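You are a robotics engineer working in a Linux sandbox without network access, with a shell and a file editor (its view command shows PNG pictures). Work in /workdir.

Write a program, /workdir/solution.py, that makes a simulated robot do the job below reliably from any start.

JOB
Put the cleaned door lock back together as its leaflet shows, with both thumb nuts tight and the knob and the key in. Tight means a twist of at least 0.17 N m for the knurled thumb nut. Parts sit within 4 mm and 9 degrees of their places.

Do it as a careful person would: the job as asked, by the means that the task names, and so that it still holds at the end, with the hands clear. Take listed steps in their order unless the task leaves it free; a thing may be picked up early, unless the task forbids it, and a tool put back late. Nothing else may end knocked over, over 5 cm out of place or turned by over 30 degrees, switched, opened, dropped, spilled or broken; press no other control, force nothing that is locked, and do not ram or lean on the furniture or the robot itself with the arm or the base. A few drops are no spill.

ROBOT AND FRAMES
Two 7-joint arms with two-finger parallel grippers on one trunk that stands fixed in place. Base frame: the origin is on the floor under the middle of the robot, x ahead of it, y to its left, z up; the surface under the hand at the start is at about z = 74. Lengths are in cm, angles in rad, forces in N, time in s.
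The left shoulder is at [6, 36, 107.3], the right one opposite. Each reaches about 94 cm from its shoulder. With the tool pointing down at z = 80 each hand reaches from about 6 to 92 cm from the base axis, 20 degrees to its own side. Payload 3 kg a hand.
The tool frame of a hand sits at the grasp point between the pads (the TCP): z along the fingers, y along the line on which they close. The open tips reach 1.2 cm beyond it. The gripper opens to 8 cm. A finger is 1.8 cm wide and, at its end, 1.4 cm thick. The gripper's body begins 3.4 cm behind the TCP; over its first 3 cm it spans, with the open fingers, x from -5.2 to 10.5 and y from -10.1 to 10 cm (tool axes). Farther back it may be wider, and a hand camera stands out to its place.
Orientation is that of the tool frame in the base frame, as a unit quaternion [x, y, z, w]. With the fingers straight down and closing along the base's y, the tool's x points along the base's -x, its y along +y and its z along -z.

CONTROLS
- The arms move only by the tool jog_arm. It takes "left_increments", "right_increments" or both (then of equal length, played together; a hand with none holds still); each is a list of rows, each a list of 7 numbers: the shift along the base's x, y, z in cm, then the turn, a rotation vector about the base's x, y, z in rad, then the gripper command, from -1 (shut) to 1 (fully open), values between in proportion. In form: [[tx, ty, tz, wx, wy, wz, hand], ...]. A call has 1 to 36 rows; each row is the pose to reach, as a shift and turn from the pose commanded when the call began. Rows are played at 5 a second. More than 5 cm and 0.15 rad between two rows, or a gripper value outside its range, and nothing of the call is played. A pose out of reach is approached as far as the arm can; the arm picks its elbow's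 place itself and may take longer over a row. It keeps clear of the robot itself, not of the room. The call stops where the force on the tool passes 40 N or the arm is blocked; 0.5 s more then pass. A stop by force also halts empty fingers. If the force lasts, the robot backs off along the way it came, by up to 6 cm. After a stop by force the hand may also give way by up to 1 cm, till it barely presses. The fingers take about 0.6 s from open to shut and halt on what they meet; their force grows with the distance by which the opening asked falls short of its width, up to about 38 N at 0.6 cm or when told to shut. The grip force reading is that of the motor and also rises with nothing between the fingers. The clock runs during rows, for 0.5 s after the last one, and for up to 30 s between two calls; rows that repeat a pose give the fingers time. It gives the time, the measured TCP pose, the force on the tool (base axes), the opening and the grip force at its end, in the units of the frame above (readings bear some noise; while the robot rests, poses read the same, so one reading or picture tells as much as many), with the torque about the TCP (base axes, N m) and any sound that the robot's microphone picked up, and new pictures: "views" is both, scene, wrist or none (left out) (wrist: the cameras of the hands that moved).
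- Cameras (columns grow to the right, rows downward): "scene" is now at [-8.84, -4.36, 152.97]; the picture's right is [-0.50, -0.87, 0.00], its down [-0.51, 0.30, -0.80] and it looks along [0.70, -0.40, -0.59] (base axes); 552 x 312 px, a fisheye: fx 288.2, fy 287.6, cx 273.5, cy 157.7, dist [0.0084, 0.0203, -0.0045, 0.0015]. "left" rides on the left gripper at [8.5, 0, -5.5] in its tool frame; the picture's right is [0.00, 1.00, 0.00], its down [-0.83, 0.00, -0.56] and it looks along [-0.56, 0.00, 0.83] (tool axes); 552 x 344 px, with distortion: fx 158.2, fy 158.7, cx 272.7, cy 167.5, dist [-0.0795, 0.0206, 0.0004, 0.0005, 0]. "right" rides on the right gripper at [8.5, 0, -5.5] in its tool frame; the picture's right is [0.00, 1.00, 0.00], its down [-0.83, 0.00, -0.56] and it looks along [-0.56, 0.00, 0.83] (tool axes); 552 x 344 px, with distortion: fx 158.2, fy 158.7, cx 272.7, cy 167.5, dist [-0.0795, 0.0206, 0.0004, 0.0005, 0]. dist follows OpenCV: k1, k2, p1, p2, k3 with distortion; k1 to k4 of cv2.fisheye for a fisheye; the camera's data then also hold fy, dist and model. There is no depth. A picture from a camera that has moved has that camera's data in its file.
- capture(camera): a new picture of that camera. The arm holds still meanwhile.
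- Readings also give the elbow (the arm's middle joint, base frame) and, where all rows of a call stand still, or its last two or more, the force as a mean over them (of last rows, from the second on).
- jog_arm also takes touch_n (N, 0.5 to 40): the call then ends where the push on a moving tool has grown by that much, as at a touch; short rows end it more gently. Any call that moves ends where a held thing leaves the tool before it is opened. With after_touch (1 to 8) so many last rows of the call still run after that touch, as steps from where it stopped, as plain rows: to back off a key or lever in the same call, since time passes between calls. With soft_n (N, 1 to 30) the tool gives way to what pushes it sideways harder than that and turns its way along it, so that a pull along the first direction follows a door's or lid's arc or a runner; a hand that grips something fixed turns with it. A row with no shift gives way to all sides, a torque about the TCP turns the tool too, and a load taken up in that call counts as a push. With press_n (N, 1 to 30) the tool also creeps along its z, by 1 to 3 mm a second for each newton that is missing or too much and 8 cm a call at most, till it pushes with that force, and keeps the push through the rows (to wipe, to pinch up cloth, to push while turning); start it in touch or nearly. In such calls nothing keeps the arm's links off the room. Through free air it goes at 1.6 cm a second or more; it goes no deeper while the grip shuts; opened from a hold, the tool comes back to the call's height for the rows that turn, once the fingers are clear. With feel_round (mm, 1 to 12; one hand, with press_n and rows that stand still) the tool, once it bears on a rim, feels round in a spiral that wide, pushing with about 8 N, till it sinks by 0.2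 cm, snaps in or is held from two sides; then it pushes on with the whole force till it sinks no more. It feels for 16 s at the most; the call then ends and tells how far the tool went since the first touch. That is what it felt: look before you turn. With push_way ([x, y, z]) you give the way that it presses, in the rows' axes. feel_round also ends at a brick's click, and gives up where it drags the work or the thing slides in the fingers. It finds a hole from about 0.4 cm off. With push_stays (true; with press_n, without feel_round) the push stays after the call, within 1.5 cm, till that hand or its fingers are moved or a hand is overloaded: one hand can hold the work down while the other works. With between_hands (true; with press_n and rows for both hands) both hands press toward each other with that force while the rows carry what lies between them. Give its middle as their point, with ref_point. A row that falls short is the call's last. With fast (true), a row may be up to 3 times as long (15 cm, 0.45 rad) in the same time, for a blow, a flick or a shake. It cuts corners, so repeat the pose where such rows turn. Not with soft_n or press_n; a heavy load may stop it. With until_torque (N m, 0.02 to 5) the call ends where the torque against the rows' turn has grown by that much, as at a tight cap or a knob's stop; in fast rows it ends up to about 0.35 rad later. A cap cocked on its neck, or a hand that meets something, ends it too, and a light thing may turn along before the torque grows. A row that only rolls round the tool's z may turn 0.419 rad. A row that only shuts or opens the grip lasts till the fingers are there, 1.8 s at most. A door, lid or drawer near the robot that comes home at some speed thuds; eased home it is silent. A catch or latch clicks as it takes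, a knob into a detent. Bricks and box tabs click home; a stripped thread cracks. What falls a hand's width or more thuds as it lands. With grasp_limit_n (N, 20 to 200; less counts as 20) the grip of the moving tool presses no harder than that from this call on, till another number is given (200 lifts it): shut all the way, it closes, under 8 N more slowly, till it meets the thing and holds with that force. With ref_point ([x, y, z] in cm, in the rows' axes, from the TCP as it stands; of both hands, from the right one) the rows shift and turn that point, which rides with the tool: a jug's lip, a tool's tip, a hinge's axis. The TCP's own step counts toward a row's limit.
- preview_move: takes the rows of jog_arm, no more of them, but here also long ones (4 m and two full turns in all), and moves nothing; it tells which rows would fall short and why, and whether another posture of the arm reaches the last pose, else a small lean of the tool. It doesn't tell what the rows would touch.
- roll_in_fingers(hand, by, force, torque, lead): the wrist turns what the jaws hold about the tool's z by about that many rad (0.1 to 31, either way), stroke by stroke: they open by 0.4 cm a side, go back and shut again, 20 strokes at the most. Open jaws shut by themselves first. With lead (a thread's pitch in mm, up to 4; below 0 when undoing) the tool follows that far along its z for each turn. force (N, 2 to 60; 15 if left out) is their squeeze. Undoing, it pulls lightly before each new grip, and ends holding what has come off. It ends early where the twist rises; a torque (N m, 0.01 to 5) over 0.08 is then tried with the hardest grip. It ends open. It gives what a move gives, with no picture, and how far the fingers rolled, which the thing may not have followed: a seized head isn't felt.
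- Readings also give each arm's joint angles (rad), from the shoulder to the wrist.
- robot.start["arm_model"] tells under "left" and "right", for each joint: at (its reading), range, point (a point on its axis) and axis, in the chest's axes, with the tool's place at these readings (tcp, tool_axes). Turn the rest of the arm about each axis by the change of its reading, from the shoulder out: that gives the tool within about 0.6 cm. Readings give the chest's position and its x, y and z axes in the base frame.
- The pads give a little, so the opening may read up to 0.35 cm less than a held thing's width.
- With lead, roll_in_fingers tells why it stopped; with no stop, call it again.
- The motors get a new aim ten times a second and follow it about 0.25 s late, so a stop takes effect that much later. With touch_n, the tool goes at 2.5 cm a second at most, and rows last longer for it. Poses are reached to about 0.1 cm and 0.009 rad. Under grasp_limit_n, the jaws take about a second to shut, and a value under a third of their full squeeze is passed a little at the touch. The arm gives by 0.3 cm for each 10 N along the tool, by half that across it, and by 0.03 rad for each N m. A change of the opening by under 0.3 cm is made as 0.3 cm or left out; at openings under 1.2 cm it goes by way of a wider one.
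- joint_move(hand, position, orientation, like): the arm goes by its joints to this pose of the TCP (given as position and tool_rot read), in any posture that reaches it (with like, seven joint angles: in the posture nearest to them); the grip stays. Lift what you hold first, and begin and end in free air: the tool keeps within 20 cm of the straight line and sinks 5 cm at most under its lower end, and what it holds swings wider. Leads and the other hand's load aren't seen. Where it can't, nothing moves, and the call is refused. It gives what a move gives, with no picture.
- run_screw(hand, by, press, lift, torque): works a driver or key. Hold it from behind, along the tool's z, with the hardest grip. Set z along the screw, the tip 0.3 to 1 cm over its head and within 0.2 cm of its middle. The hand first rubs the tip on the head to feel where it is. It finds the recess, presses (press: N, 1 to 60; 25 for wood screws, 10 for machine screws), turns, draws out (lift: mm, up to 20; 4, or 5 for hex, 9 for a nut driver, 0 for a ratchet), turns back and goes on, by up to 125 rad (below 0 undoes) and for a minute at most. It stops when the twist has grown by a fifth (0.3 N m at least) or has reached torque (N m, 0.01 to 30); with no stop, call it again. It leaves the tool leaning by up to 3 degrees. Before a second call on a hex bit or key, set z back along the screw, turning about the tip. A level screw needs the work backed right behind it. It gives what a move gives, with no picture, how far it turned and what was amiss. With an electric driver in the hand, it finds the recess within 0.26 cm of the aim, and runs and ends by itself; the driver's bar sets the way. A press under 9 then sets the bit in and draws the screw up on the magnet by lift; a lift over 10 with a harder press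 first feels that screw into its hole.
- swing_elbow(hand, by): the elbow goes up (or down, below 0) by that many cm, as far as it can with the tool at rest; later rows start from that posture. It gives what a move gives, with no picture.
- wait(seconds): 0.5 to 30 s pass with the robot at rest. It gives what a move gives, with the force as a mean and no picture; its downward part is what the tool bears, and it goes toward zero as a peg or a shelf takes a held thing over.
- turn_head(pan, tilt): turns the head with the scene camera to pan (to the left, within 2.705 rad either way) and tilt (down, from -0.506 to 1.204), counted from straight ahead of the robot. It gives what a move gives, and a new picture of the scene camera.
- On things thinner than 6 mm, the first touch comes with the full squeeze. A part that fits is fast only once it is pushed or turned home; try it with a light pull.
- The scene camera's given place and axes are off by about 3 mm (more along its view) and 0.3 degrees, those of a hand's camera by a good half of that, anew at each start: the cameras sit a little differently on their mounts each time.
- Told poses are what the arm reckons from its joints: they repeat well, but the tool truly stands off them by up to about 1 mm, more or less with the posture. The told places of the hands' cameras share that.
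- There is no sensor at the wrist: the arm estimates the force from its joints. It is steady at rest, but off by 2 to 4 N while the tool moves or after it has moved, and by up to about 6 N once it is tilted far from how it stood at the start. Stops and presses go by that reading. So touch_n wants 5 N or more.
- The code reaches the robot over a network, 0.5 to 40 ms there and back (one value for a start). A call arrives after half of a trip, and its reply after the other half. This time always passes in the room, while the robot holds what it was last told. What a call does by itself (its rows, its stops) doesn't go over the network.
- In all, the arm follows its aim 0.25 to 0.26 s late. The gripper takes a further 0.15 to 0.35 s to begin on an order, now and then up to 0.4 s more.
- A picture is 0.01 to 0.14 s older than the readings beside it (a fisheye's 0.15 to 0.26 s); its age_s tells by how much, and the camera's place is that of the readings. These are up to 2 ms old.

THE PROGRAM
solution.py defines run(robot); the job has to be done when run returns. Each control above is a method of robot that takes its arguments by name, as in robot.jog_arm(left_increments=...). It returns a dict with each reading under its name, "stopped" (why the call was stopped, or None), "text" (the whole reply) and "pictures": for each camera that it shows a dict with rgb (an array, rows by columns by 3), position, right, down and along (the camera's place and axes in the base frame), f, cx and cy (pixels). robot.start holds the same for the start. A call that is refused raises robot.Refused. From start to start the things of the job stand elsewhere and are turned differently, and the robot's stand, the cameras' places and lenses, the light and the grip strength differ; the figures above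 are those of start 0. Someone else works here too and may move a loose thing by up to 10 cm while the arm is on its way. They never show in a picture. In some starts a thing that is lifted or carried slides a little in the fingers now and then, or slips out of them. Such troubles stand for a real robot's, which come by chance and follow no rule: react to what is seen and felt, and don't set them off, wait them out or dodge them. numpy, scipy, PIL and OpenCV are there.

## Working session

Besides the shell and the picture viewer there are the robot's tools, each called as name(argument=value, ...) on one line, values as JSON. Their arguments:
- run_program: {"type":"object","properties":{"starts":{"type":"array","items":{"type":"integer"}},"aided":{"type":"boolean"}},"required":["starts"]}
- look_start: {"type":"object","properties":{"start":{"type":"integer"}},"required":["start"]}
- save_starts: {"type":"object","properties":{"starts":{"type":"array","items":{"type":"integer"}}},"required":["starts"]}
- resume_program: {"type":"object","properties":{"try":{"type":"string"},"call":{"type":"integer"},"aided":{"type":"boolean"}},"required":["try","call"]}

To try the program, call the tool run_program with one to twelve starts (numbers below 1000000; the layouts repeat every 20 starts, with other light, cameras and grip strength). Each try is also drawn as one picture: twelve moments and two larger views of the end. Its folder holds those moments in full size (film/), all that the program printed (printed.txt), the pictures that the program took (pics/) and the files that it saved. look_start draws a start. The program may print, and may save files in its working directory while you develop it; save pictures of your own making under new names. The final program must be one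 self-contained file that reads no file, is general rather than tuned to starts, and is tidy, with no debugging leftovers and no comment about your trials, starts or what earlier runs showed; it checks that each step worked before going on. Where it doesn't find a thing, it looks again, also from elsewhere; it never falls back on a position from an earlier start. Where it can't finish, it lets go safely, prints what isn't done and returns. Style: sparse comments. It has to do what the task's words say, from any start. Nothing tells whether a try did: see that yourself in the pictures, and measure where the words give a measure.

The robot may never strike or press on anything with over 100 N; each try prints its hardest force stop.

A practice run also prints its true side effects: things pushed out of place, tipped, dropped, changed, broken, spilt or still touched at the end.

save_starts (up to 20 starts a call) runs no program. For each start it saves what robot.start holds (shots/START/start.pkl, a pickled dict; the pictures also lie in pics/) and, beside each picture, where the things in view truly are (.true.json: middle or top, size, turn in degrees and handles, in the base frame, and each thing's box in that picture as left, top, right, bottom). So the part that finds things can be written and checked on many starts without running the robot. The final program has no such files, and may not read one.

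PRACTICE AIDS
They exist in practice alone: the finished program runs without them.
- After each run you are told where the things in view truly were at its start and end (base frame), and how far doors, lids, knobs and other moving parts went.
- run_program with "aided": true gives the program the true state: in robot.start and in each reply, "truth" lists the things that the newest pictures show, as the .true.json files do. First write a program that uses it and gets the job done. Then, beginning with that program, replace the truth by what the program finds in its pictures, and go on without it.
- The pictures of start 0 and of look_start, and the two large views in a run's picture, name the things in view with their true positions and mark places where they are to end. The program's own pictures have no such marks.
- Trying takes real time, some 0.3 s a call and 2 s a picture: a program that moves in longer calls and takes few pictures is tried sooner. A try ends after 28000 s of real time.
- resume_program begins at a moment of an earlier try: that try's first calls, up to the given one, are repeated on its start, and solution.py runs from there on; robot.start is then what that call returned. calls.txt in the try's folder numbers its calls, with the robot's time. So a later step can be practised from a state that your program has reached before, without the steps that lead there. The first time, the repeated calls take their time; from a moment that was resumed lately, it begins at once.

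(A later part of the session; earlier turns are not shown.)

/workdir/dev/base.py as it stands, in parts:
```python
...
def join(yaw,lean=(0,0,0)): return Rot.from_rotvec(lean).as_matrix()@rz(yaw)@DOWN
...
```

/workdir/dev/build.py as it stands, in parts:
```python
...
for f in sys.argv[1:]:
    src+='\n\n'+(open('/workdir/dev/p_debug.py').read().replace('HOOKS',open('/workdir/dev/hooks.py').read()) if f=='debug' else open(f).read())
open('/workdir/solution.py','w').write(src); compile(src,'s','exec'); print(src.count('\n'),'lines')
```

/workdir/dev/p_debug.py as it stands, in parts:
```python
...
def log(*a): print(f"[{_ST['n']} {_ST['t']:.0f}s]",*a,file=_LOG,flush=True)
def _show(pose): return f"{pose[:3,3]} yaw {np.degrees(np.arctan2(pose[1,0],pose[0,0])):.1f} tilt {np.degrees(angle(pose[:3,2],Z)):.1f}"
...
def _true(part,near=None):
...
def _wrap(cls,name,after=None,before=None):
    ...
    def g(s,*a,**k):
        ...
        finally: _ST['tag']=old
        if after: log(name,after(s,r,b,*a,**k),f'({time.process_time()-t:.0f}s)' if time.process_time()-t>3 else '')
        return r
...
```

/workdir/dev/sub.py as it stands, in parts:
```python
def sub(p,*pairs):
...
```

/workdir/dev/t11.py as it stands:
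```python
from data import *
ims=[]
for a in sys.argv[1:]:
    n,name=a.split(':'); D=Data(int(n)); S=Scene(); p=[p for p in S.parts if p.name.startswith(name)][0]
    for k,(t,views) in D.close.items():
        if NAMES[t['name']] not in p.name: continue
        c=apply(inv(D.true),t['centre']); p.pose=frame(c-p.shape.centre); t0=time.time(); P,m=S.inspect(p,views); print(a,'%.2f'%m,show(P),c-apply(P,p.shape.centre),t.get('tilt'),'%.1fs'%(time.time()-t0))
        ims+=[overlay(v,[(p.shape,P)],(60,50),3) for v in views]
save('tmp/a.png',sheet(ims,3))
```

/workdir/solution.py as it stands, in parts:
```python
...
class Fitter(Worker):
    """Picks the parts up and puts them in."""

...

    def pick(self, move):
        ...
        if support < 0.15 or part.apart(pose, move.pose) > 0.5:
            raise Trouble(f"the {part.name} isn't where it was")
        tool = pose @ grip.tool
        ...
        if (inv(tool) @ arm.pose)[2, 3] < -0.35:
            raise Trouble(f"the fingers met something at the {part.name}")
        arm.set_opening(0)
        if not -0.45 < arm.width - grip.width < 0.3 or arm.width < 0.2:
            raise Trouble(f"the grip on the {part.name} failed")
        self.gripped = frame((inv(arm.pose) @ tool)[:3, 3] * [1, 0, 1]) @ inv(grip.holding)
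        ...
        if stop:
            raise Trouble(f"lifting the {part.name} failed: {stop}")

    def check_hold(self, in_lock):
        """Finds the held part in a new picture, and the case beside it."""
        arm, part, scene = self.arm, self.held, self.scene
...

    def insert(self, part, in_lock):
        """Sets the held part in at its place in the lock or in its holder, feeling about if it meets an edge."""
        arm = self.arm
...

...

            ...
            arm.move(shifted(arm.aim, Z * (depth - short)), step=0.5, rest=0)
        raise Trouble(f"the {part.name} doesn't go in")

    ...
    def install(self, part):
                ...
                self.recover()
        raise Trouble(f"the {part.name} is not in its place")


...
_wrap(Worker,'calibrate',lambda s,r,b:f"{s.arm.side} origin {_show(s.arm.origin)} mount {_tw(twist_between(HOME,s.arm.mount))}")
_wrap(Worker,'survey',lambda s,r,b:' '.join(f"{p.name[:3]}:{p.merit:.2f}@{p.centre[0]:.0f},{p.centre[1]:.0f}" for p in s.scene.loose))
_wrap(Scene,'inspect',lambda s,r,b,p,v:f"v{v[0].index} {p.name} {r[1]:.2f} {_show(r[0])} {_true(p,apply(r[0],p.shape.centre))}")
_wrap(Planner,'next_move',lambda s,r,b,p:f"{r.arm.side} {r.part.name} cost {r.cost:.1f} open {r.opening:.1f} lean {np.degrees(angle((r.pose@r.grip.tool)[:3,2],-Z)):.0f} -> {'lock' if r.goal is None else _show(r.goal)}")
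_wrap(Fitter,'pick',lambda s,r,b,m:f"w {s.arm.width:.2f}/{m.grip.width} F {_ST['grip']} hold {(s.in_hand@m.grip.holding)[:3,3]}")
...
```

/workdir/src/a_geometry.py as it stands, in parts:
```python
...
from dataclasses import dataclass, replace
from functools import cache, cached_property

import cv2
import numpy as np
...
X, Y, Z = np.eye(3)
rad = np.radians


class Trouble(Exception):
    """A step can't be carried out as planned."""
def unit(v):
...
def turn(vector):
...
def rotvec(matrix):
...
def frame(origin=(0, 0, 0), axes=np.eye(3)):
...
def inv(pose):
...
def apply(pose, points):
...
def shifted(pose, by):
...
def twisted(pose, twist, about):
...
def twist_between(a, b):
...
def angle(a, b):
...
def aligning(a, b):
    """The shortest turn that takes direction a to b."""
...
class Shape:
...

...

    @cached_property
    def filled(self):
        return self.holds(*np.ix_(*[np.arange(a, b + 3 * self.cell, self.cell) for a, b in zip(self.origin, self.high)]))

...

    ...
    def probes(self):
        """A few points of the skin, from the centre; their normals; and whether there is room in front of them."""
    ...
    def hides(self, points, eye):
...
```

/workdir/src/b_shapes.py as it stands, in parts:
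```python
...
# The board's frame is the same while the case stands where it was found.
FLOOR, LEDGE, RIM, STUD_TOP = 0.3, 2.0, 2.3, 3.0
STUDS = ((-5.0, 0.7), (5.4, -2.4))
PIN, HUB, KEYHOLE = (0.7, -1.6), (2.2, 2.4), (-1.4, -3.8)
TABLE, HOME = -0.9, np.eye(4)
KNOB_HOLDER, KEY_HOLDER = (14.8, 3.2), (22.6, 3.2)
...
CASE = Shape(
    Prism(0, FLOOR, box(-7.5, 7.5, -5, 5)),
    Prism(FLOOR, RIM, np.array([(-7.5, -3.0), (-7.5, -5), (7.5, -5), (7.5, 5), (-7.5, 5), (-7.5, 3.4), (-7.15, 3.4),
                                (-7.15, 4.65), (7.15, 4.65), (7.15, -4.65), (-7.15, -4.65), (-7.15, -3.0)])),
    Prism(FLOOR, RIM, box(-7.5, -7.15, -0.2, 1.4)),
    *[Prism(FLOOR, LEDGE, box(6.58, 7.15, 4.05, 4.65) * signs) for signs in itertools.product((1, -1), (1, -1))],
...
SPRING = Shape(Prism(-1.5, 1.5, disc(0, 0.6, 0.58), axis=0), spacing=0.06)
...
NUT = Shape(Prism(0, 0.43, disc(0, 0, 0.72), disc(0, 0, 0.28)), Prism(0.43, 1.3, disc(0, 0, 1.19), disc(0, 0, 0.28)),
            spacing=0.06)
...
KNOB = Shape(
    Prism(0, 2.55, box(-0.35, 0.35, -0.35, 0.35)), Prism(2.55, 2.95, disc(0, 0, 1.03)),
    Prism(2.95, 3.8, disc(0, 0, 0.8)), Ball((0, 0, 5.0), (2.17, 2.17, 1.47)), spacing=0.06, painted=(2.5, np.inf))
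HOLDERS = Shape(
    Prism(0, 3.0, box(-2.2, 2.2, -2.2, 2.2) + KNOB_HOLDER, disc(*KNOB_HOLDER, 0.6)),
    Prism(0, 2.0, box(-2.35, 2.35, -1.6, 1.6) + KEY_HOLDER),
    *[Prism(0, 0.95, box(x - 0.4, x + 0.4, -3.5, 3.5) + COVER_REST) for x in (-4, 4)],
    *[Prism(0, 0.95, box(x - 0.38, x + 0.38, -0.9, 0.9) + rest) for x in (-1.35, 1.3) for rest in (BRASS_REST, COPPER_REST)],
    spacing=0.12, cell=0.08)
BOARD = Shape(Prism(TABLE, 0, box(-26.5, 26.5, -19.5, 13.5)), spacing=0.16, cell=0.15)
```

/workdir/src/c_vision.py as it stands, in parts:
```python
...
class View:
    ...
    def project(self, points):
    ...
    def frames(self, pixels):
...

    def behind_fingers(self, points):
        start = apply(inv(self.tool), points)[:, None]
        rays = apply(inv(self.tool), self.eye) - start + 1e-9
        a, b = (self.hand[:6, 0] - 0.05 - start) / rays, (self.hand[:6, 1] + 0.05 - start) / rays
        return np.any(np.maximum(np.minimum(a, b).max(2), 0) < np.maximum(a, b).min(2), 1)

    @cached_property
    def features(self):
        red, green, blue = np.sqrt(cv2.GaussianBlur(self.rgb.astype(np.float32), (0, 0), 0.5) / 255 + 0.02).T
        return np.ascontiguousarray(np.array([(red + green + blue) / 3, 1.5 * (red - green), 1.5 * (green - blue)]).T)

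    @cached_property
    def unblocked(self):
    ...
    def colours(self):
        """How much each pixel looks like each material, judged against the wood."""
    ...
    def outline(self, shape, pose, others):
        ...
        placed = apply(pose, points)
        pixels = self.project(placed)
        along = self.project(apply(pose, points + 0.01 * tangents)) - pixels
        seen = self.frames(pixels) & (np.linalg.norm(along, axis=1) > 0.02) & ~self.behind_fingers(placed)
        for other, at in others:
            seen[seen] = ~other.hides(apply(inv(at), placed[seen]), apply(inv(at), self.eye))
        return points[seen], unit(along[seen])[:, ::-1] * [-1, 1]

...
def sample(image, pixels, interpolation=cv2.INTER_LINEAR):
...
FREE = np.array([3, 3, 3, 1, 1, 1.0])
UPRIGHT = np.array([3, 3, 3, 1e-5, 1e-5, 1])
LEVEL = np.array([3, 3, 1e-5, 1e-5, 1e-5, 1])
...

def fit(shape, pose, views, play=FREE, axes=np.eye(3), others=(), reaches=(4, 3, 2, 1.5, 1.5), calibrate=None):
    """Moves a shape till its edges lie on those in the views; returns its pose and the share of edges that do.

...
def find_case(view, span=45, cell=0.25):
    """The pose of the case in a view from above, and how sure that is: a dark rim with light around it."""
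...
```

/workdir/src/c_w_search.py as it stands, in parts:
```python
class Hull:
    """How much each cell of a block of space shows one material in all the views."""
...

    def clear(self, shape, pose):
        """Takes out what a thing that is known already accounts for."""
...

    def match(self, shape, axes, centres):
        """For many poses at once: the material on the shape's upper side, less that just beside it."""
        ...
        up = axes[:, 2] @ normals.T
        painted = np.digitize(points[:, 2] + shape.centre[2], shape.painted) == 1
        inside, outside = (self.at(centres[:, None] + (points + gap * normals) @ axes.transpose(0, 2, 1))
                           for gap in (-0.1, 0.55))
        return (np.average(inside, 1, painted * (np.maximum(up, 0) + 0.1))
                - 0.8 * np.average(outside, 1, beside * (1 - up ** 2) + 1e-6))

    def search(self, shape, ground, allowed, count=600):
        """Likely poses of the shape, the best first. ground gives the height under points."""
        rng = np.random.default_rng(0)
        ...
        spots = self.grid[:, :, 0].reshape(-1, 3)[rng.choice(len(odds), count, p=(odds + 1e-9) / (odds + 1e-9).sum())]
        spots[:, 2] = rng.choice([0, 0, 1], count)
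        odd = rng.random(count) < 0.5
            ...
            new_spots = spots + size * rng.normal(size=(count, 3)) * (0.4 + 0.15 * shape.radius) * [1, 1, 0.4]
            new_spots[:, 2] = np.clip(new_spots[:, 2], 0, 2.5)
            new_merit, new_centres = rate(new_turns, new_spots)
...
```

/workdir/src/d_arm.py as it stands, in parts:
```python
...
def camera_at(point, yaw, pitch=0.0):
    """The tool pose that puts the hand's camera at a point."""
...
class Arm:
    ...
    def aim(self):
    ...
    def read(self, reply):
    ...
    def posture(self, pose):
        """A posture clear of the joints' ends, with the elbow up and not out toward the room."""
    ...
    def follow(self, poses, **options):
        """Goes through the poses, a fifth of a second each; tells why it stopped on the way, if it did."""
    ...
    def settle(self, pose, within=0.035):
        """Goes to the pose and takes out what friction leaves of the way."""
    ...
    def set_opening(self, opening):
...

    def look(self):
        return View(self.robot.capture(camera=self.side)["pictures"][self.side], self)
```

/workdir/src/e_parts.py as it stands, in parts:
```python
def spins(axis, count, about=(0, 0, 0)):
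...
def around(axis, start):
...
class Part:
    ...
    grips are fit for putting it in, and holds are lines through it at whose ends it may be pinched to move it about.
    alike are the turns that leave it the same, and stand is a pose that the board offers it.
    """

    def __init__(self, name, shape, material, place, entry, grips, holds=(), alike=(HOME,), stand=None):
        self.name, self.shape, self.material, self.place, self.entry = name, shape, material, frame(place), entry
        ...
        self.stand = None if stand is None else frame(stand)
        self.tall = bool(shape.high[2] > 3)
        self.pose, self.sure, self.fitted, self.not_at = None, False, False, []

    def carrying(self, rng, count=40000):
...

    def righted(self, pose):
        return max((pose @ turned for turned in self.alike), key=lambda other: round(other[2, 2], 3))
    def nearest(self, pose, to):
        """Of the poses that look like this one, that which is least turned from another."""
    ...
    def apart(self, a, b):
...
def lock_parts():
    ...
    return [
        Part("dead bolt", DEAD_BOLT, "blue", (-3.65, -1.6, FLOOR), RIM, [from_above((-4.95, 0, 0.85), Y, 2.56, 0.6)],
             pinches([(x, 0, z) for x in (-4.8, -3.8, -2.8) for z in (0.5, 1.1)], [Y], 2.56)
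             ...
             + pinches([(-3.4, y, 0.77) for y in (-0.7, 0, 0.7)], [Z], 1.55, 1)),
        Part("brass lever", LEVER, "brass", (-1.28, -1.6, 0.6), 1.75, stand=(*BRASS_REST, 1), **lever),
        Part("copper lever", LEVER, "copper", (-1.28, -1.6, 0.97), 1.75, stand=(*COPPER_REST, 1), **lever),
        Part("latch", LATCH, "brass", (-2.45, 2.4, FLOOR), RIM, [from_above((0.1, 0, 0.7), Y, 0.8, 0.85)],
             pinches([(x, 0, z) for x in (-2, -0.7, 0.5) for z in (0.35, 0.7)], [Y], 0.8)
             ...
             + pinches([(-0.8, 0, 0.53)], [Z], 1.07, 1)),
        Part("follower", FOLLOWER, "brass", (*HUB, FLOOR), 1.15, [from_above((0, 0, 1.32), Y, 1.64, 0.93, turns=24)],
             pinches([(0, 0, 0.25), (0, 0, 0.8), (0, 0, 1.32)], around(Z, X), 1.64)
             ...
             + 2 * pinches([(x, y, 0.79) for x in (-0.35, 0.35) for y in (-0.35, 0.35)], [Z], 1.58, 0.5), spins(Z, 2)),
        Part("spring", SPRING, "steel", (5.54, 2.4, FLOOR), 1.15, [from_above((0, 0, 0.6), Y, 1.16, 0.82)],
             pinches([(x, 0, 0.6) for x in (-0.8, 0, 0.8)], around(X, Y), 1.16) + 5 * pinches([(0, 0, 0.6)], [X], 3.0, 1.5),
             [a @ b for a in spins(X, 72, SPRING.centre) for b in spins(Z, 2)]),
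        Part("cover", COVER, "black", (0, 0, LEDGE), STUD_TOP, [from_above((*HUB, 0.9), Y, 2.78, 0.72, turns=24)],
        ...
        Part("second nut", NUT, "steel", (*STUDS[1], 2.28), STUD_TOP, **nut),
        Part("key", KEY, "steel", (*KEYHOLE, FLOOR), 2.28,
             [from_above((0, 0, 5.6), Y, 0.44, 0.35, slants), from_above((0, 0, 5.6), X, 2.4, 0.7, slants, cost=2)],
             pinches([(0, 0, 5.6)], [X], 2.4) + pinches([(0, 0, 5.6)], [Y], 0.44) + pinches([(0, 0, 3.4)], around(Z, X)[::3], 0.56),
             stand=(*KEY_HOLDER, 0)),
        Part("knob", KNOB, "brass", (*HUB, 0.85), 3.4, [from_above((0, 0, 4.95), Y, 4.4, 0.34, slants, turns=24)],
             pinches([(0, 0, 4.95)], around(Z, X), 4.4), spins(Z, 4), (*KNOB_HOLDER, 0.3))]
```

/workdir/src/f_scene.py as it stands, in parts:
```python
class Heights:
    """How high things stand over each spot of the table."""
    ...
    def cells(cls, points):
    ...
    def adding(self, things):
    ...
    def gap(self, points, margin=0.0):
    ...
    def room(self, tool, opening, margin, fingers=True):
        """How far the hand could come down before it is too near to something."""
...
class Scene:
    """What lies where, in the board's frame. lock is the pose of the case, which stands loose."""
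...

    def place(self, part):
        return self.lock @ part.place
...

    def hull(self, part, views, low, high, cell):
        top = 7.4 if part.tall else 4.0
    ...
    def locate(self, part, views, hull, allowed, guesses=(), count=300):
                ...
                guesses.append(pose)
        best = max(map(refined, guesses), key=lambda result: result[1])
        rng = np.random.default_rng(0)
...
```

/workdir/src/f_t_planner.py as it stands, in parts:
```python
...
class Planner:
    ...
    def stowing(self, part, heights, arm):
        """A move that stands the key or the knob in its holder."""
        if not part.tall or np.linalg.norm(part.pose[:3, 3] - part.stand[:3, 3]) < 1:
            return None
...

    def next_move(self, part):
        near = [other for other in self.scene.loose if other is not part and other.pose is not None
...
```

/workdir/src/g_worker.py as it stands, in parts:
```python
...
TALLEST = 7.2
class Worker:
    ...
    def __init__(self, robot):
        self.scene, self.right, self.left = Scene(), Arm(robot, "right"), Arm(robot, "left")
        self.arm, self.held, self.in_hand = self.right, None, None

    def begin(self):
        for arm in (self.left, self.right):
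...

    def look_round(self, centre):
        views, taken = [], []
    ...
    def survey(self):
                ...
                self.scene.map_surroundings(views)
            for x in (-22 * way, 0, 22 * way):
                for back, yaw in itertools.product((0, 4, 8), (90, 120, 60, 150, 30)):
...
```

```bash
cd /workdir && python - <<'E'
import sys,re; sys.path.insert(0,'dev')
from sub import sub
s=open('src/c_w_search.py').read()
a=s.index('    def clear('); b=s.index('    def match(')
s=s[:a]+s[b:]
s=s.replace('def search(self, shape, ground, allowed, count=600):','def search(self, shape, ground, allowed, count, lifts):')
s=s.replace('ground gives the height under points."""','ground gives the height under points; the shape may lie lifts over it."""')
s=s.replace('rng.choice([0, 0, 1], count)','rng.choice(lifts, count)').replace('np.clip(new_spots[:, 2], 0, 2.5)','np.clip(new_spots[:, 2], 0, max(lifts) + 1)')
s=s.replace('''        painted = np.digitize(points[:, 2] + shape.centre[2], shape.painted) == 1
''','').replace('painted * (np.maximum','shape.paints(points + shape.centre) * (np.maximum')
open('src/c_w_search.py','w').write(s)
sub('src/a_geometry.py','''    @cached_property
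    def filled(self):''','''    def paints(self, points):
        return np.digitize(points[:, 2], self.painted) == 1

    @cached_property
    def filled(self):''')
sub('src/c_vision.py','''    def behind_fingers(self, points):
        start = apply(inv(self.tool), points)[:, None]
        rays = apply(inv(self.tool), self.eye) - start + 1e-9
        a, b = (self.hand[:6, 0] - 0.05 - start) / rays, (self.hand[:6, 1] + 0.05 - start) / rays
        return np.any(np.maximum(np.minimum(a, b).max(2), 0) < np.maximum(a, b).min(2), 1)
''','''    def behind_fingers(self, points):
        start = apply(inv(self.tool), points)[:, None]
        rays = apply(inv(self.tool), self.eye) - start + 1e-9
        a, b = (self.hand[:6, 0] - 0.05 - start) / rays, (self.hand[:6, 1] + 0.05 - start) / rays
        return np.any(np.maximum(np.minimum(a, b).max(2), 0) < np.maximum(a, b).min(2), 1)

    def sees(self, points, things):
        seen = self.frames(self.project(points)) & ~self.behind_fingers(points)
        for shape, pose in things:
            seen[seen] = ~shape.hides(apply(inv(pose), points[seen]), apply(inv(pose), self.eye))
        return seen
''','''        pixels = self.project(placed)
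        along = self.project(apply(pose, points + 0.01 * tangents)) - pixels
        seen = self.frames(pixels) & (np.linalg.norm(along, axis=1) > 0.02) & ~self.behind_fingers(placed)
        for other, at in others:
            seen[seen] = ~other.hides(apply(inv(at), placed[seen]), apply(inv(at), self.eye))
''','''        along = self.project(apply(pose, points + 0.01 * tangents)) - self.project(placed)
        seen = self.sees(placed, others) & (np.linalg.norm(along, axis=1) > 0.02)
''')
s=open('src/f_scene.py').read()
s=s[:s.index('    def hull(')]+'''    def hull(self, part, views, low, high, cell, astray=False):
        """Where the part's material shows, known things aside. A part astray may lie in or on other things."""
        top = 4.0 + 3.4 * part.tall + 1.5 * astray
        hull = Hull(views, part.material, np.r_[low, TABLE], np.r_[high, top], cell, None if astray else part.shape)
        if astray:
            known = Heights().adding(self.things(part, *[p for p in self.parts if p.material != part.material])[1:])
            hull.values[hull.grid[..., 2] < known.at(hull.grid, 0.2)] = 0
        else:
            hull.values[Heights().adding(self.things(part)).at(hull.grid, 0.5) > TABLE + 0.01] = 0
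        return hull

    def locate(self, part, views, hull, allowed, blockers, guesses=(), count=300, astray=False):
        """The pose that explains the views best, and how well."""
        shape, rng, effort = part.shape, np.random.default_rng(0), 3 if astray else 1

        def refined(pose, play=FREE):
            centre = apply(pose, shape.centre)
            seeing = [view for view in views if sample(view.unblocked, view.project(centre[None]))[0] > 0.5]
            seeing = sorted(seeing, key=lambda view: np.linalg.norm(view.eye - centre))[:6 if astray else 4]
            near = [(other, at) for other, at in blockers
                    if np.linalg.norm(apply(at, other.centre) - centre) < other.radius + shape.radius + 6]
            pose, support = fit(shape, pose, seeing, play, others=near, reaches=(5, 3.5, 2.5, 1.5, 1.5))
            pose, centre = part.righted(pose), apply(pose, shape.centre)
            sunk = max(0, -self.bare.gap(apply(pose, shape.skin)) - 0.15)
            colour = hull.match(shape, pose[None, :3, :3], centre[None])[0]
            return pose, support + 0.5 * colour + 0.15 * part.on_stand(pose) - sunk - ~allowed(centre)

        guesses = [pose for pose in (*guesses, part.stand) if pose is not None and allowed(apply(pose, shape.centre))]
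        for pose in hull.search(shape, self.bare.at, allowed, count * effort, (0, 0.4, 1, 2.3) if astray else (0, 0, 1)):
            if len(guesses) < 9 * effort and all(part.apart(pose, other) > 0.6 for other in guesses):
                guesses.append(pose)
        best = max(map(refined, guesses), key=SCORE)
        for _ in range(6 * effort):
            twist = rng.normal(size=6) * np.repeat([0.25, min(0.3, 0.4 / shape.radius)], 3)
            best = max(best, refined(twisted(best[0], twist, apply(best[0], shape.centre))), key=SCORE)
        if angle(best[0][:3, 2], Z) < rad(14):
            level = twisted(best[0], np.r_[0, 0, 0, rotvec(aligning(best[0][:3, 2], Z))], apply(best[0], shape.centre))
            level = refined(level, UPRIGHT)
            ground = part.stand[2, 3] if part.on_stand(level[0]) else self.bare.at(apply(level[0], shape.skin)).max()
            if abs(level[0][2, 3] - ground) < 0.25:
                level = refined(shifted(level[0], Z * (ground - level[0][2, 3])), LEVEL)[0], level[1]
            best = level if level[1] > best[1] - 0.05 else best
        return best

    def survey(self, views, parts, sought=None):
        """Finds the parts anew in views of the whole board: large ones first, and of the small ones that sought."""
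        for part in parts:
            part.pose, part.sure = None, False
        for part in sorted(parts, key=lambda p: (p.stand is None, -max(p.shape.radius, 2), p is not sought, -p.least)):
            def allowed(points):
                free = ~self.around[Heights.cells(points)] & (self.bare.at(points, 9.0) > TABLE / 2)
                for spot in part.not_at:
                    free &= np.linalg.norm(points[..., :2] - spot[:2], axis=-1) > 1.5
                return free

            hull = self.hull(part, views, BOARD.low[:2] - 11, BOARD.high[:2] + 11, 0.3)
            part.pose, part.merit = self.locate(part, views, hull, allowed, self.blockers(part), count=800)

    def inspect(self, part, views, astray=False):
        """The pose of a part near where it is thought to be, and how well that explains the views."""
        spot, reach = part.centre[:2], 4.5 if astray else 3

        def allowed(points):
            return np.linalg.norm(points[..., :2] - spot, axis=-1) < reach

        span = part.shape.radius + reach
        evidence = views, self.hull(part, views, spot - span, spot + span, 0.2, astray), allowed, self.blockers(part)
        pose, merit = self.locate(part, *evidence, [part.pose], astray=astray)
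        if part.shape is SPRING and not astray and self.locate(self.named("first nut"), *evidence)[1] > merit:
            return pose, 0.0
        return pose, merit

    def gone(self, part, views):
        """Whether the views should show the part where it is thought to be, and don't."""
        points = part.shape.probes[0] + part.shape.centre
        points, shares = apply(part.pose, points[part.shape.paints(points)]), []
        for view in views:
            seen = view.sees(points, self.blockers())
            if seen.sum() >= 15 and np.linalg.norm(view.eye - part.centre) < 28:
                shares.append(sample(view.colours[part.material], view.project(points[seen])).mean())
        return bool(shares) and max(shares) < 0.12

    def track_lock(self, views, guesses):
        """Follows the case to the best fit from the guesses, if any is good; tells whether."""
        def refined(guess):
            others = [(p.shape, guess @ inv(self.lock) @ p.pose if p.fitted else p.pose) for p in self.parts if p.pose is not None]
            return fit(CASE, guess, views, LEVEL, others=others, reaches=(5, 3, 2, 1.5))

        lock, self.support = max(map(refined, guesses), key=SCORE)
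        if self.support > 0.3:
            self.move_lock(lock)
        return self.support > 0.3
'''
s=s.replace('''    def place(self, part):''','''    def named(self, name):
        return next(part for part in self.parts if part.name == name)

    def place(self, part):''')
open('src/f_scene.py','w').write(s)
sub('src/a_geometry.py','from functools import cache, cached_property\n','from functools import cache, cached_property\nfrom operator import itemgetter\n','rad = np.radians\n','rad = np.radians\nSCORE = itemgetter(1)\n')
sub('src/c_vision.py','key=lambda result: result[1]','key=SCORE')
sub('src/e_parts.py','''    alike are the turns that leave it the same, and stand is a pose that the board offers it.
''','''    alike are the turns that leave it the same, stand is a pose that the board offers it, and least is the merit
    that a sighting of it must have.
''','alike=(HOME,), stand=None):','alike=(HOME,), stand=None, least=0.68):',
'''        self.tall = bool(shape.high[2] > 3)
        self.pose, self.sure, self.fitted, self.not_at = None, False, False, []
''','''        self.tall, self.least = bool(shape.high[2] > 3), least
        self.pose, self.merit, self.sure, self.fitted, self.not_at = None, 0.0, False, False, []
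''','''    def righted(self, pose):''','''    def on_stand(self, pose):
        return self.stand is not None and np.linalg.norm((pose - self.stand)[:3, 3]) < 0.6 and pose[2, 2] > 0.95

    def righted(self, pose):''',
'(-3.65, -1.6, FLOOR)','(-3.67, -1.6, SEAT)','(-1.28, -1.6, 0.6)','(-1.28, -1.6, 0.8)','(-1.28, -1.6, 0.97)','(-1.28, -1.6, 1.17)',
'(-2.45, 2.4, FLOOR)','(-2.5, 2.4, SEAT)','(*HUB, FLOOR), 1.15','(*HUB, SEAT), 1.25','(5.54, 2.4, FLOOR), 1.15','(5.52, 2.4, SEAT), 1.25',
'for b in spins(Z, 2)]),','for b in spins(Z, 2)], least=0.5),','(*KEYHOLE, FLOOR), 2.28','(*KEYHOLE, SEAT), 2.35','stand=(*KEY_HOLDER, 0)),','stand=(*KEY_HOLDER, 0), least=0.5),',
'(*KNOB_HOLDER, 0.3))]','(*KNOB_HOLDER, 0.3), least=0.6)]')
sub('src/b_shapes.py','FLOOR, LEDGE, RIM, STUD_TOP = 0.3, 2.0, 2.3, 3.0','FLOOR, SEAT, LEDGE, RIM, STUD_TOP = 0.3, 0.4, 2.0, 2.3, 3.0')
sub('src/f_t_planner.py','if not part.tall or np.linalg.norm(part.pose[:3, 3] - part.stand[:3, 3]) < 1:','if not part.tall or part.on_stand(part.pose):')

s=open('src/g_worker.py').read()
s=s[:s.index('    def look_round(')]+'''    def look_round(self, centre, taken=None):
        views, taken = [], [] if taken is None else taken
        for _ in range(3):
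            pose, bearing = self.viewpoint(centre, taken)
            self.travel(pose, 8)
            views.append(self.arm.look())
            taken.append(bearing)
        return views

    def survey(self, sought=None):
        """Looks the whole table over, each time from other spots, and finds the case and the loose parts anew."""
        self.use(self.right)
        scene, views = self.scene, []
        for y, way, xs in zip(next(self.rows), (1, -1, 1), itertools.repeat(np.array([-22, 0, 22]))):
            if y > 0:
                scene.map_surroundings(views)
            for x in way * xs:
                for back, yaw in itertools.product((0, 4, 8), (90, 120, 60, 150, 30)):
                    pose = camera_at(np.array([x - np.sign(x) * back, y, 22]), rad(yaw), rad(10))
                    if scene.heights().room(pose, 8, 0.8) > 0.5 and self.arm.posture(pose) is not None:
                        self.travel(pose, 8)
                        views.append(self.arm.look())
                        break
        scene.map_surroundings(views)
        central = sorted(views, key=lambda view: np.linalg.norm(view.eye - scene.lock[:3, 3]))[:3]
        if not scene.track_lock(central, [scene.lock]):
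            scene.track_lock(central, [find_case(view)[0] @ turned for view in central for turned in spins(Z, 2)])
        scene.survey(views, [part for part in scene.loose if not part.sure or scene.gone(part, views)], sought)

    def find(self, part):
        """Makes sure from near by how a loose part lies, and that nothing round it has been moved."""
        self.use(self.right)
        scene = self.scene
        for attempt in range(6):
            spot, taken = part.centre, []
            views = self.look_round(spot, taken)
            pose, merit = scene.inspect(part, views)
            if merit < part.least + 0.05 and (part.astray or merit > 0.35):
                views += self.look_round(spot, taken)
                pose, merit = max((scene.inspect(part, views, astray) for astray in (False, True)), key=SCORE)
            if merit < part.least:
                part.not_at = part.not_at[-2:] + [spot]
                self.survey(part)
                continue
            part.pose, part.merit = pose, merit
            part.sure = np.linalg.norm((part.centre - spot)[:2]) < 3
            if attempt == 0 and any(other.merit > other.least and scene.gone(other, views) for other in scene.loose):
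                self.survey(part)
            if part.sure:
                part.not_at = []
                return
        raise Trouble(f"the {part.name} is not to be found")
'''
s=s.replace('''        for y, way, xs in zip(next(self.rows), (1, -1, 1), itertools.repeat(np.array([-22, 0, 22]))):''','''        for y, way in zip(next(self.rows), (1, -1, 1)):''').replace('for x in way * xs:','for x in (-22 * way, 0, 22 * way):')
s=s.replace('''self.arm, self.held, self.in_hand = self.right, None, None
''','''self.arm, self.held, self.in_hand = self.right, None, None
        self.rows = itertools.cycle([(-19, -6, 7), (-22, -2, 12), (-14, -2, 10)])
''')
open('src/g_worker.py','w').write(s)
sub('src/e_parts.py','''        self.pose, self.merit, self.sure, self.fitted, self.not_at = None, 0.0, False, False, []
''','''        self.pose, self.merit, self.not_at = None, 0.0, []
        self.sure = self.astray = self.fitted = False
''')
sub('src/d_arm.py','''    def look(self):''','''    def roll(self, **options):
        reply = self.read(self.robot.roll_in_fingers(hand=self.side, **options))
        self.commanded, self.opening = self.told, self.width
        return reply["stopped"]

    def look(self):''')
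E
cat > src/h_fitter.py <<'E'


IN_FINGERS = np.array([0.03, 0.01, 0.003, 0.002, 0.004, 0.002])
BALL_IN_FINGERS = np.array([0.03, 0.01, 0.003, 0.02, 0.02, 0.03])
SLIDING = np.array([0.2, 0.01, 0.003, 0.003, 0.1, 0.003])
ALONG_TABLE = np.array([0.1, 0.1, 1e-5, 1e-5, 1e-5, 0.01])
FEELING = ((0, 0), (0.1, 0), (-0.1, 0), (0, 0.1), (0, -0.1), (0.2, 0), (-0.2, 0))
TIGHT, PITCH = 0.25, 1.0


class Fitter(Worker):
    """Picks the parts up and puts them in."""

    def __init__(self, robot):
        super().__init__(robot)
        self.planner = Planner(self.scene, self.right, self.left)
        self.gripped = self.first_seen = None

    def grip(self, move):
        self.use(move.arm)
        arm, part, grip = move.arm, move.part, move.grip
        self.travel(move.pose @ grip.tool @ frame(-2.2 * Z), move.opening)
        pose, support = fit(part.shape, move.pose, [arm.look()], ALONG_TABLE, others=self.scene.blockers(part))
        part.sure = False
        if support < 0.15 or part.apart(pose, move.pose) > 0.5:
            raise Trouble(f"the {part.name} isn't where it was")
        tool = pose @ grip.tool
        arm.settle(tool @ frame(-2.2 * Z), 0.08)
        bias = (arm.aim - arm.pose)[:3, 3] * [1, 1, 0]
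        way = [shifted(tool @ frame(-back * Z), bias) for back in (1.8, 1.5, 1.2, 0.95, 0.75, 0.55, 0.4, 0.25, 0.12, 0)]
        arm.follow(way, touch_n=7)
        if (inv(tool) @ arm.pose)[2, 3] < -0.35:
            raise Trouble(f"the fingers met something at the {part.name}")
        arm.set_opening(0)
        if not -0.45 < arm.width - grip.width < 0.3 or arm.width < 0.2:
            raise Trouble(f"the grip on the {part.name} failed")
        self.gripped = self.in_hand = frame((inv(arm.pose) @ tool)[:3, 3] * [1, 0, 1]) @ inv(grip.holding)

    def lift(self, part):
        arm, self.held = self.arm, part
        self.first_seen = self.seen_held(arm.look(), self.scene.blockers(part))
        stop = arm.move(shifted(arm.aim, 1.6 * Z), step=0.3, rest=0, touch_n=15)
        if stop:
            raise Trouble(f"lifting the {part.name} failed: {stop}")

    def seen_held(self, view, others=()):
        """How the held part sits in the fingers, by the view alone; and how sure that is."""
        tool = view.tool
        pose, support = fit(self.held.shape, tool @ self.gripped, [view], SLIDING, tool[:3, :3], others, (6, 4, 3, 2, 1.5, 1.5))
        return inv(tool) @ pose, support

    def check_hold(self, in_lock):
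        """Finds the held part in a new picture, and the case beside it."""
        arm, part, scene = self.arm, self.held, self.scene
        view = arm.look()
        self.last_seen = seen, support = self.seen_held(view)
        slid = twist_between(self.first_seen[0], seen)
        if support < 0.5 * self.first_seen[1] or part.apart(seen, self.first_seen[0]) > 0.25 + 0.05 * part.shape.radius:
            raise Trouble(f"the {part.name} has slid in the fingers")
        play = BALL_IN_FINGERS if part.shape is KNOB else IN_FINGERS
        pose, _ = fit(part.shape, arm.pose @ self.gripped, [view], play, arm.pose[:3, :3], reaches=(3, 2, 1.5, 1.5))
        self.in_hand = inv(arm.pose) @ pose
        if in_lock:
            others = scene.things(part)[1:] + [(part.shape, pose)]
            lock, self.lock_seen = fit(CASE, scene.lock, [view], ALONG_TABLE / 5, others=others, reaches=(2.5, 1.5, 1.5))
            scene.move_lock(lock)

    def target(self, part):
        """A part's place, suited to how its neighbours lie."""
        scene = self.scene
        place, latch, follower = scene.place(part), scene.named("latch"), scene.named("follower")
        if part.shape is SPRING:
            return place @ frame(X * (inv(scene.place(latch)) @ latch.pose)[0, 3] / 2)
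        if part.shape is KNOB:
            return place @ frame(axes=turn(Z * twist_between(place, follower.nearest(follower.pose, place))[5] / 2))
        return place

    def insert(self, part, in_lock):
        """Sets the held part in at its place in the lock or in its holder, feeling about if it meets an edge."""
        arm = self.arm
        entry = part.entry if in_lock else HOLDERS.high[2]
        depth = entry + 0.35 - (part.place if in_lock else part.stand)[2, 3]
        seat = 0.45 if part.shape is NUT else -0.12

        def tool_at(height, ahead=0, aside=0, yaw=0):
            place = self.target(part) if in_lock else part.stand
            tool = place @ frame(Z * height, turn(Z * yaw)) @ inv(self.in_hand)
            return shifted(tool, unit(np.cross(tool[:3, 1], -Z)) * ahead + tool[:3, 1] * aside)

        self.travel(tool_at(max(depth + 0.7, 3.2)))
        self.check_hold(in_lock)
        self.step(tool_at(depth), 0.3)
        for yaw, offset in itertools.product(rad([0, 8, -8] if part.shape is KNOB else [0]), FEELING):
            self.check_hold(in_lock)
            arm.settle(tool_at(depth, *offset, yaw))
            above = arm.aim
            self.step(shifted(above, Z * (tool_at(seat) - above)[2, 3]), 0.09, 9)
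            self.short = (arm.pose - tool_at(0))[2, 3]
            if self.short < seat + 0.42:
                return
            self.step(above, 0.4, 20)
        raise Trouble(f"the {part.name} doesn't go in")

    def step(self, tool, step, force=7):
        """Goes straight to a pose or to a touch on the way, with the part still in the fingers."""
        stop = self.arm.move(tool, step, touch_n=force)
        if self.arm.width < 0.2 or "left the tool" in (stop or ""):
            raise Trouble(f"the {self.held.name} slipped out")

    def set_down(self, goal):
        tool = goal @ inv(self.in_hand)
        self.travel(shifted(tool, 1.2 * Z))
        self.step(tool, 0.1, 6)

    def let_go(self, part, slack):
        arm = self.arm
        part.pose, self.held = arm.pose @ self.in_hand, None
        arm.set_opening(max(1.5, arm.width + 0.1 + 2 * slack))
        arm.move(arm.aim @ frame(-2.5 * Z), step=0.5, rest=0)

    def screw(self, part):
        """Runs the nut down its stud, and tells whether it then takes the twist that counts as tight."""
        arm, self.held = self.arm, None
        for _ in range(5):
            stop = arm.roll(by=30, torque=TIGHT, lead=PITCH)
            if stop:
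                break
        if "torque" not in (stop or ""):
            return False
        arm.set_opening(0)
        slack, start = arm.torque[2], arm.aim
        self.trace = [arm.torque[2]]
        for _ in range(8):
            arm.move(arm.aim @ frame(axes=turn(Z * 0.03)), rest=2)
            self.trace.append(arm.torque[2])
            if abs(arm.torque[2] - slack) > 0.2:
                break
        return True

    def verify(self, part):
        """Looks whether the part sits in its place, and the others still do."""
        scene = self.scene
        views = self.look_round(apply(scene.place(part), part.shape.centre))
        yaws = rad(np.arange(0, -41, -5) if part.shape is NUT else [0])
        scene.track_lock(views, [twisted(scene.lock, np.r_[0, 0, 0, Z * yaw], part.centre) for yaw in yaws])
        self.checks = []
        for other in [part] + [other for other in scene.parts if other.fitted]:
            place = scene.place(other)
            pose, support = max((fit(other.shape, guess, views, others=scene.blockers(other)) for guess in (other.pose, place)), key=SCORE)
            self.checks.append((other, other.nearest(pose, place), support))
            if other is part:
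                part.pose = pose
                part.fitted = support > 0.25 and part.apart(pose, place) < 0.5

    def carry_out(self, move):
        part = move.part
        self.grip(move)
        self.lift(part)
        if move.goal is None:
            part.astray = True
            self.insert(part, True)
            if part.shape is NUT:
                self.screw(part)
            self.let_go(part, 0.22 + 0.6 * (part.entry > 2.3))
            self.verify(part)
        elif move.goal is part.stand:
            self.insert(part, False)
            self.let_go(part, 0.8)
        else:
            self.set_down(move.goal)
            self.let_go(part, 0.5)

    def recover(self):
        """Lays down what the hand still holds, and gets the hand clear."""
        arm, part = self.arm, self.held
        if part is not None and arm.width > 0.2:
            try:
                part.pose = arm.pose @ self.in_hand
                if part.tall and part.pose[2, 2] > 0.9 and not self.over_stand:
                    self.insert(part, False)
                else:
                    self.set_down(self.planner.putting_down(part, self.in_hand, arm))
                return self.let_go(part, 0.6)
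            except Trouble as trouble:
                print(trouble)
        if part is not None:
            pose = arm.pose @ self.in_hand
            part.pose, part.astray, self.held = shifted(pose, -Z * pose[2, 3]), True, None
        if arm.aim[2, 3] < TALLEST:
            arm.set_opening(max(arm.opening, arm.width + 0.6 * (arm.width > 0.2)))
            arm.move(arm.aim @ frame(-2.5 * Z), step=0.5)

    over_stand = False

    def install(self, part):
        wanted = part
        for _ in range(12):
            move = None
            try:
                if not wanted.sure:
                    self.find(wanted)
                move = self.planner.next_move(part)
                wanted = move.part
                if wanted.sure:
                    wanted = part
                    self.carry_out(move)
                if part.fitted:
                    return
            except Trouble as trouble:
                print(trouble)
                wanted, part.sure = part, False
                if move:
                    self.planner.distrust(move)
                self.recover()
        raise Trouble(f"the {part.name} is not in its place")


def run(robot):
    fitter = Fitter(robot)
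    try:
        fitter.begin()
        fitter.survey()
        for part in fitter.scene.parts:
            fitter.install(part)
        fitter.park(fitter.arm)
    except Trouble as trouble:
        print(trouble)
E
cat > dev/hooks.py <<'E'
def _c(v): return '['+' '.join(('%.2f'%x).replace('0.','.').replace('-.00','0').replace('.00','0') for x in v)+']'
def _t(t): return _c(t[:3])+'('+' '.join('%.0f'%x for x in np.degrees(t[3:])).replace('-0','0')+')'
_wrap(Worker,'calibrate',lambda s,r,b:f"{s.arm.side} origin {_show(s.arm.origin)} mount {_t(twist_between(HOME,s.arm.mount))}")
_wrap(Worker,'survey',lambda s,r,b,*a:' '.join(f"{p.name[:3]}:{p.merit:.2f}@{p.centre[0]:.0f},{p.centre[1]:.0f}" for p in s.scene.loose))
_wrap(Scene,'inspect',lambda s,r,b,p,v,a=False:f"v{v[0].index} {p.name} {'ASTRAY ' if a else ''}{r[1]:.2f} {_show(r[0])} {_true(p,apply(r[0],p.shape.centre))}")
_gone=Scene.gone
def _g(s,p,v):
    r=_gone(s,p,v)
    if r: log('GONE',p.name,_true(p))
    return r
Scene.gone=_g
_wrap(Planner,'next_move',lambda s,r,b,p:f"{r.arm.side} {r.part.name} cost {r.cost:.1f} open {r.opening:.1f} lean {np.degrees(angle((r.pose@r.grip.tool)[:3,2],-Z)):.0f} -> {'lock' if r.goal is None else _show(r.goal)}")
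_wrap(Fitter,'grip',lambda s,r,b,m:f"{m.part.name} w {s.arm.width:.2f}/{m.grip.width} F {_ST['grip']} hold {_c((s.in_hand@m.grip.holding)[:3,3])}")
def _inh(s,p,q=None):
    q=s.gripped if q is None else q; return _t(np.r_[apply(p,s.held.shape.centre)-apply(q,s.held.shape.centre),rotvec(p@inv(q))])
_wrap(Fitter,'lift',lambda s,r,b,p:f"v{len(_REC)-1} {s.first_seen[1]:.2f} {_inh(s,s.first_seen[0])}")
_wrap(Fitter,'seen_held',lambda s,r,b,v,o=None:None if o else f"v{v.index} {r[1]:.2f} slid {_inh(s,r[0],s.first_seen[0])} {s.held.apart(r[0],s.first_seen[0]):.2f}")
_wrap(Fitter,'check_hold',lambda s,r,b,i:f"{_inh(s,s.in_hand)} lock {getattr(s,'lock_seen',0):.2f} {_t(twist_between(b,s.scene.lock))}",lambda s,i:s.scene.lock)
_wrap(Fitter,'step',lambda s,r,b,t,st,f=7:f"down to {(s.arm.pose-t)[2,3]:.2f} F {_c(s.arm.force)}" if st<.2 else None)
_wrap(Fitter,'insert',lambda s,r,b,p,i:f"{p.name} short {s.short:.2f}")
_wrap(Fitter,'screw',lambda s,r,b,p:f"{r} z {s.arm.pose[2,3]-b:.2f} now {((s.arm.pose@s.in_hand)-s.scene.place(p))[2,3]:.2f} {_c(getattr(s,'trace',[]))}",lambda s,p:s.arm.pose[2,3])
def _off(s,o,pose): P=s.scene.place(o); return _t(np.r_[apply(pose,o.shape.centre)-apply(P,o.shape.centre),rotvec(pose@inv(P))])
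_wrap(Fitter,'verify',lambda s,r,b,p:f"v{len(_REC)-3} {p.name} {'OK' if p.fitted else 'BAD'} {s.checks[0][2]:.2f} {_off(s,p,s.checks[0][1])} lock {s.scene.support:.2f} {_t(twist_between(HOME,s.scene.lock))} {_true(p)}\n      others "+' '.join(f"{o.name[:3]} {u:.2f}{_off(s,o,q)}" for o,q,u in s.checks[1:] if u>0))
_wrap(Fitter,'recover',lambda s,r,b:'')
E
python - <<'E'
import sys; sys.path.insert(0,'/workdir/dev')
from sub import sub
sub('dev/p_debug.py',"""        if after: log(name,after(s,r,b,*a,**k),f'({time.process_time()-t:.0f}s)' if time.process_time()-t>3 else '')""","""        m=after(s,r,b,*a,**k)
        if m is not None: log(name,m,f'({time.process_time()-t:.0f}s)' if time.process_time()-t>6 else '')""")
E
cd /workdir && python dev/build.py debug && timeout 500 python dev/t7.py tmp/a.png 24 28 | sed 's/case.*| //' && python dev/t11.py 28:knob 22:knob 30:spr 22:fol
```

```text
1724 lines
24 dea 0.99 bra 1.16 cop 1.21 lat 0.90 fol 0.74 spr 0.83 cov 1.16 fir 1.10 sec 0.90 key 0.75 kno 0.73 31s
28 dea 0.92 bra 1.08 cop 1.17 lat 0.87 fol 0.86 spr 0.53 cov 1.13 fir 1.03 sec 0.79 key 0.70 kno 0.57(2.7!) 27s
28:knob 0.78 [ 3.319 13.703 -0.403] yaw -148.9 tilt 72.9 [ 0.043 -0.041  0.052] 72 1.5s
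22:knob 0.86 [-3.782  8.805  0.   ] yaw -85.3 tilt 0.0 [-0.018 -0.005 -0.035] 0 1.4s
30:spr 0.66 [13.303 10.289 -0.   ] yaw 93.1 tilt 0.0 [-0.003  0.111  0.   ] 0 2.0s
22:fol 1.09 [ 11.373 -17.914  -0.   ] yaw 126.6 tilt 0.0 [0.027 0.014 0.01 ] 0 1.0s
```

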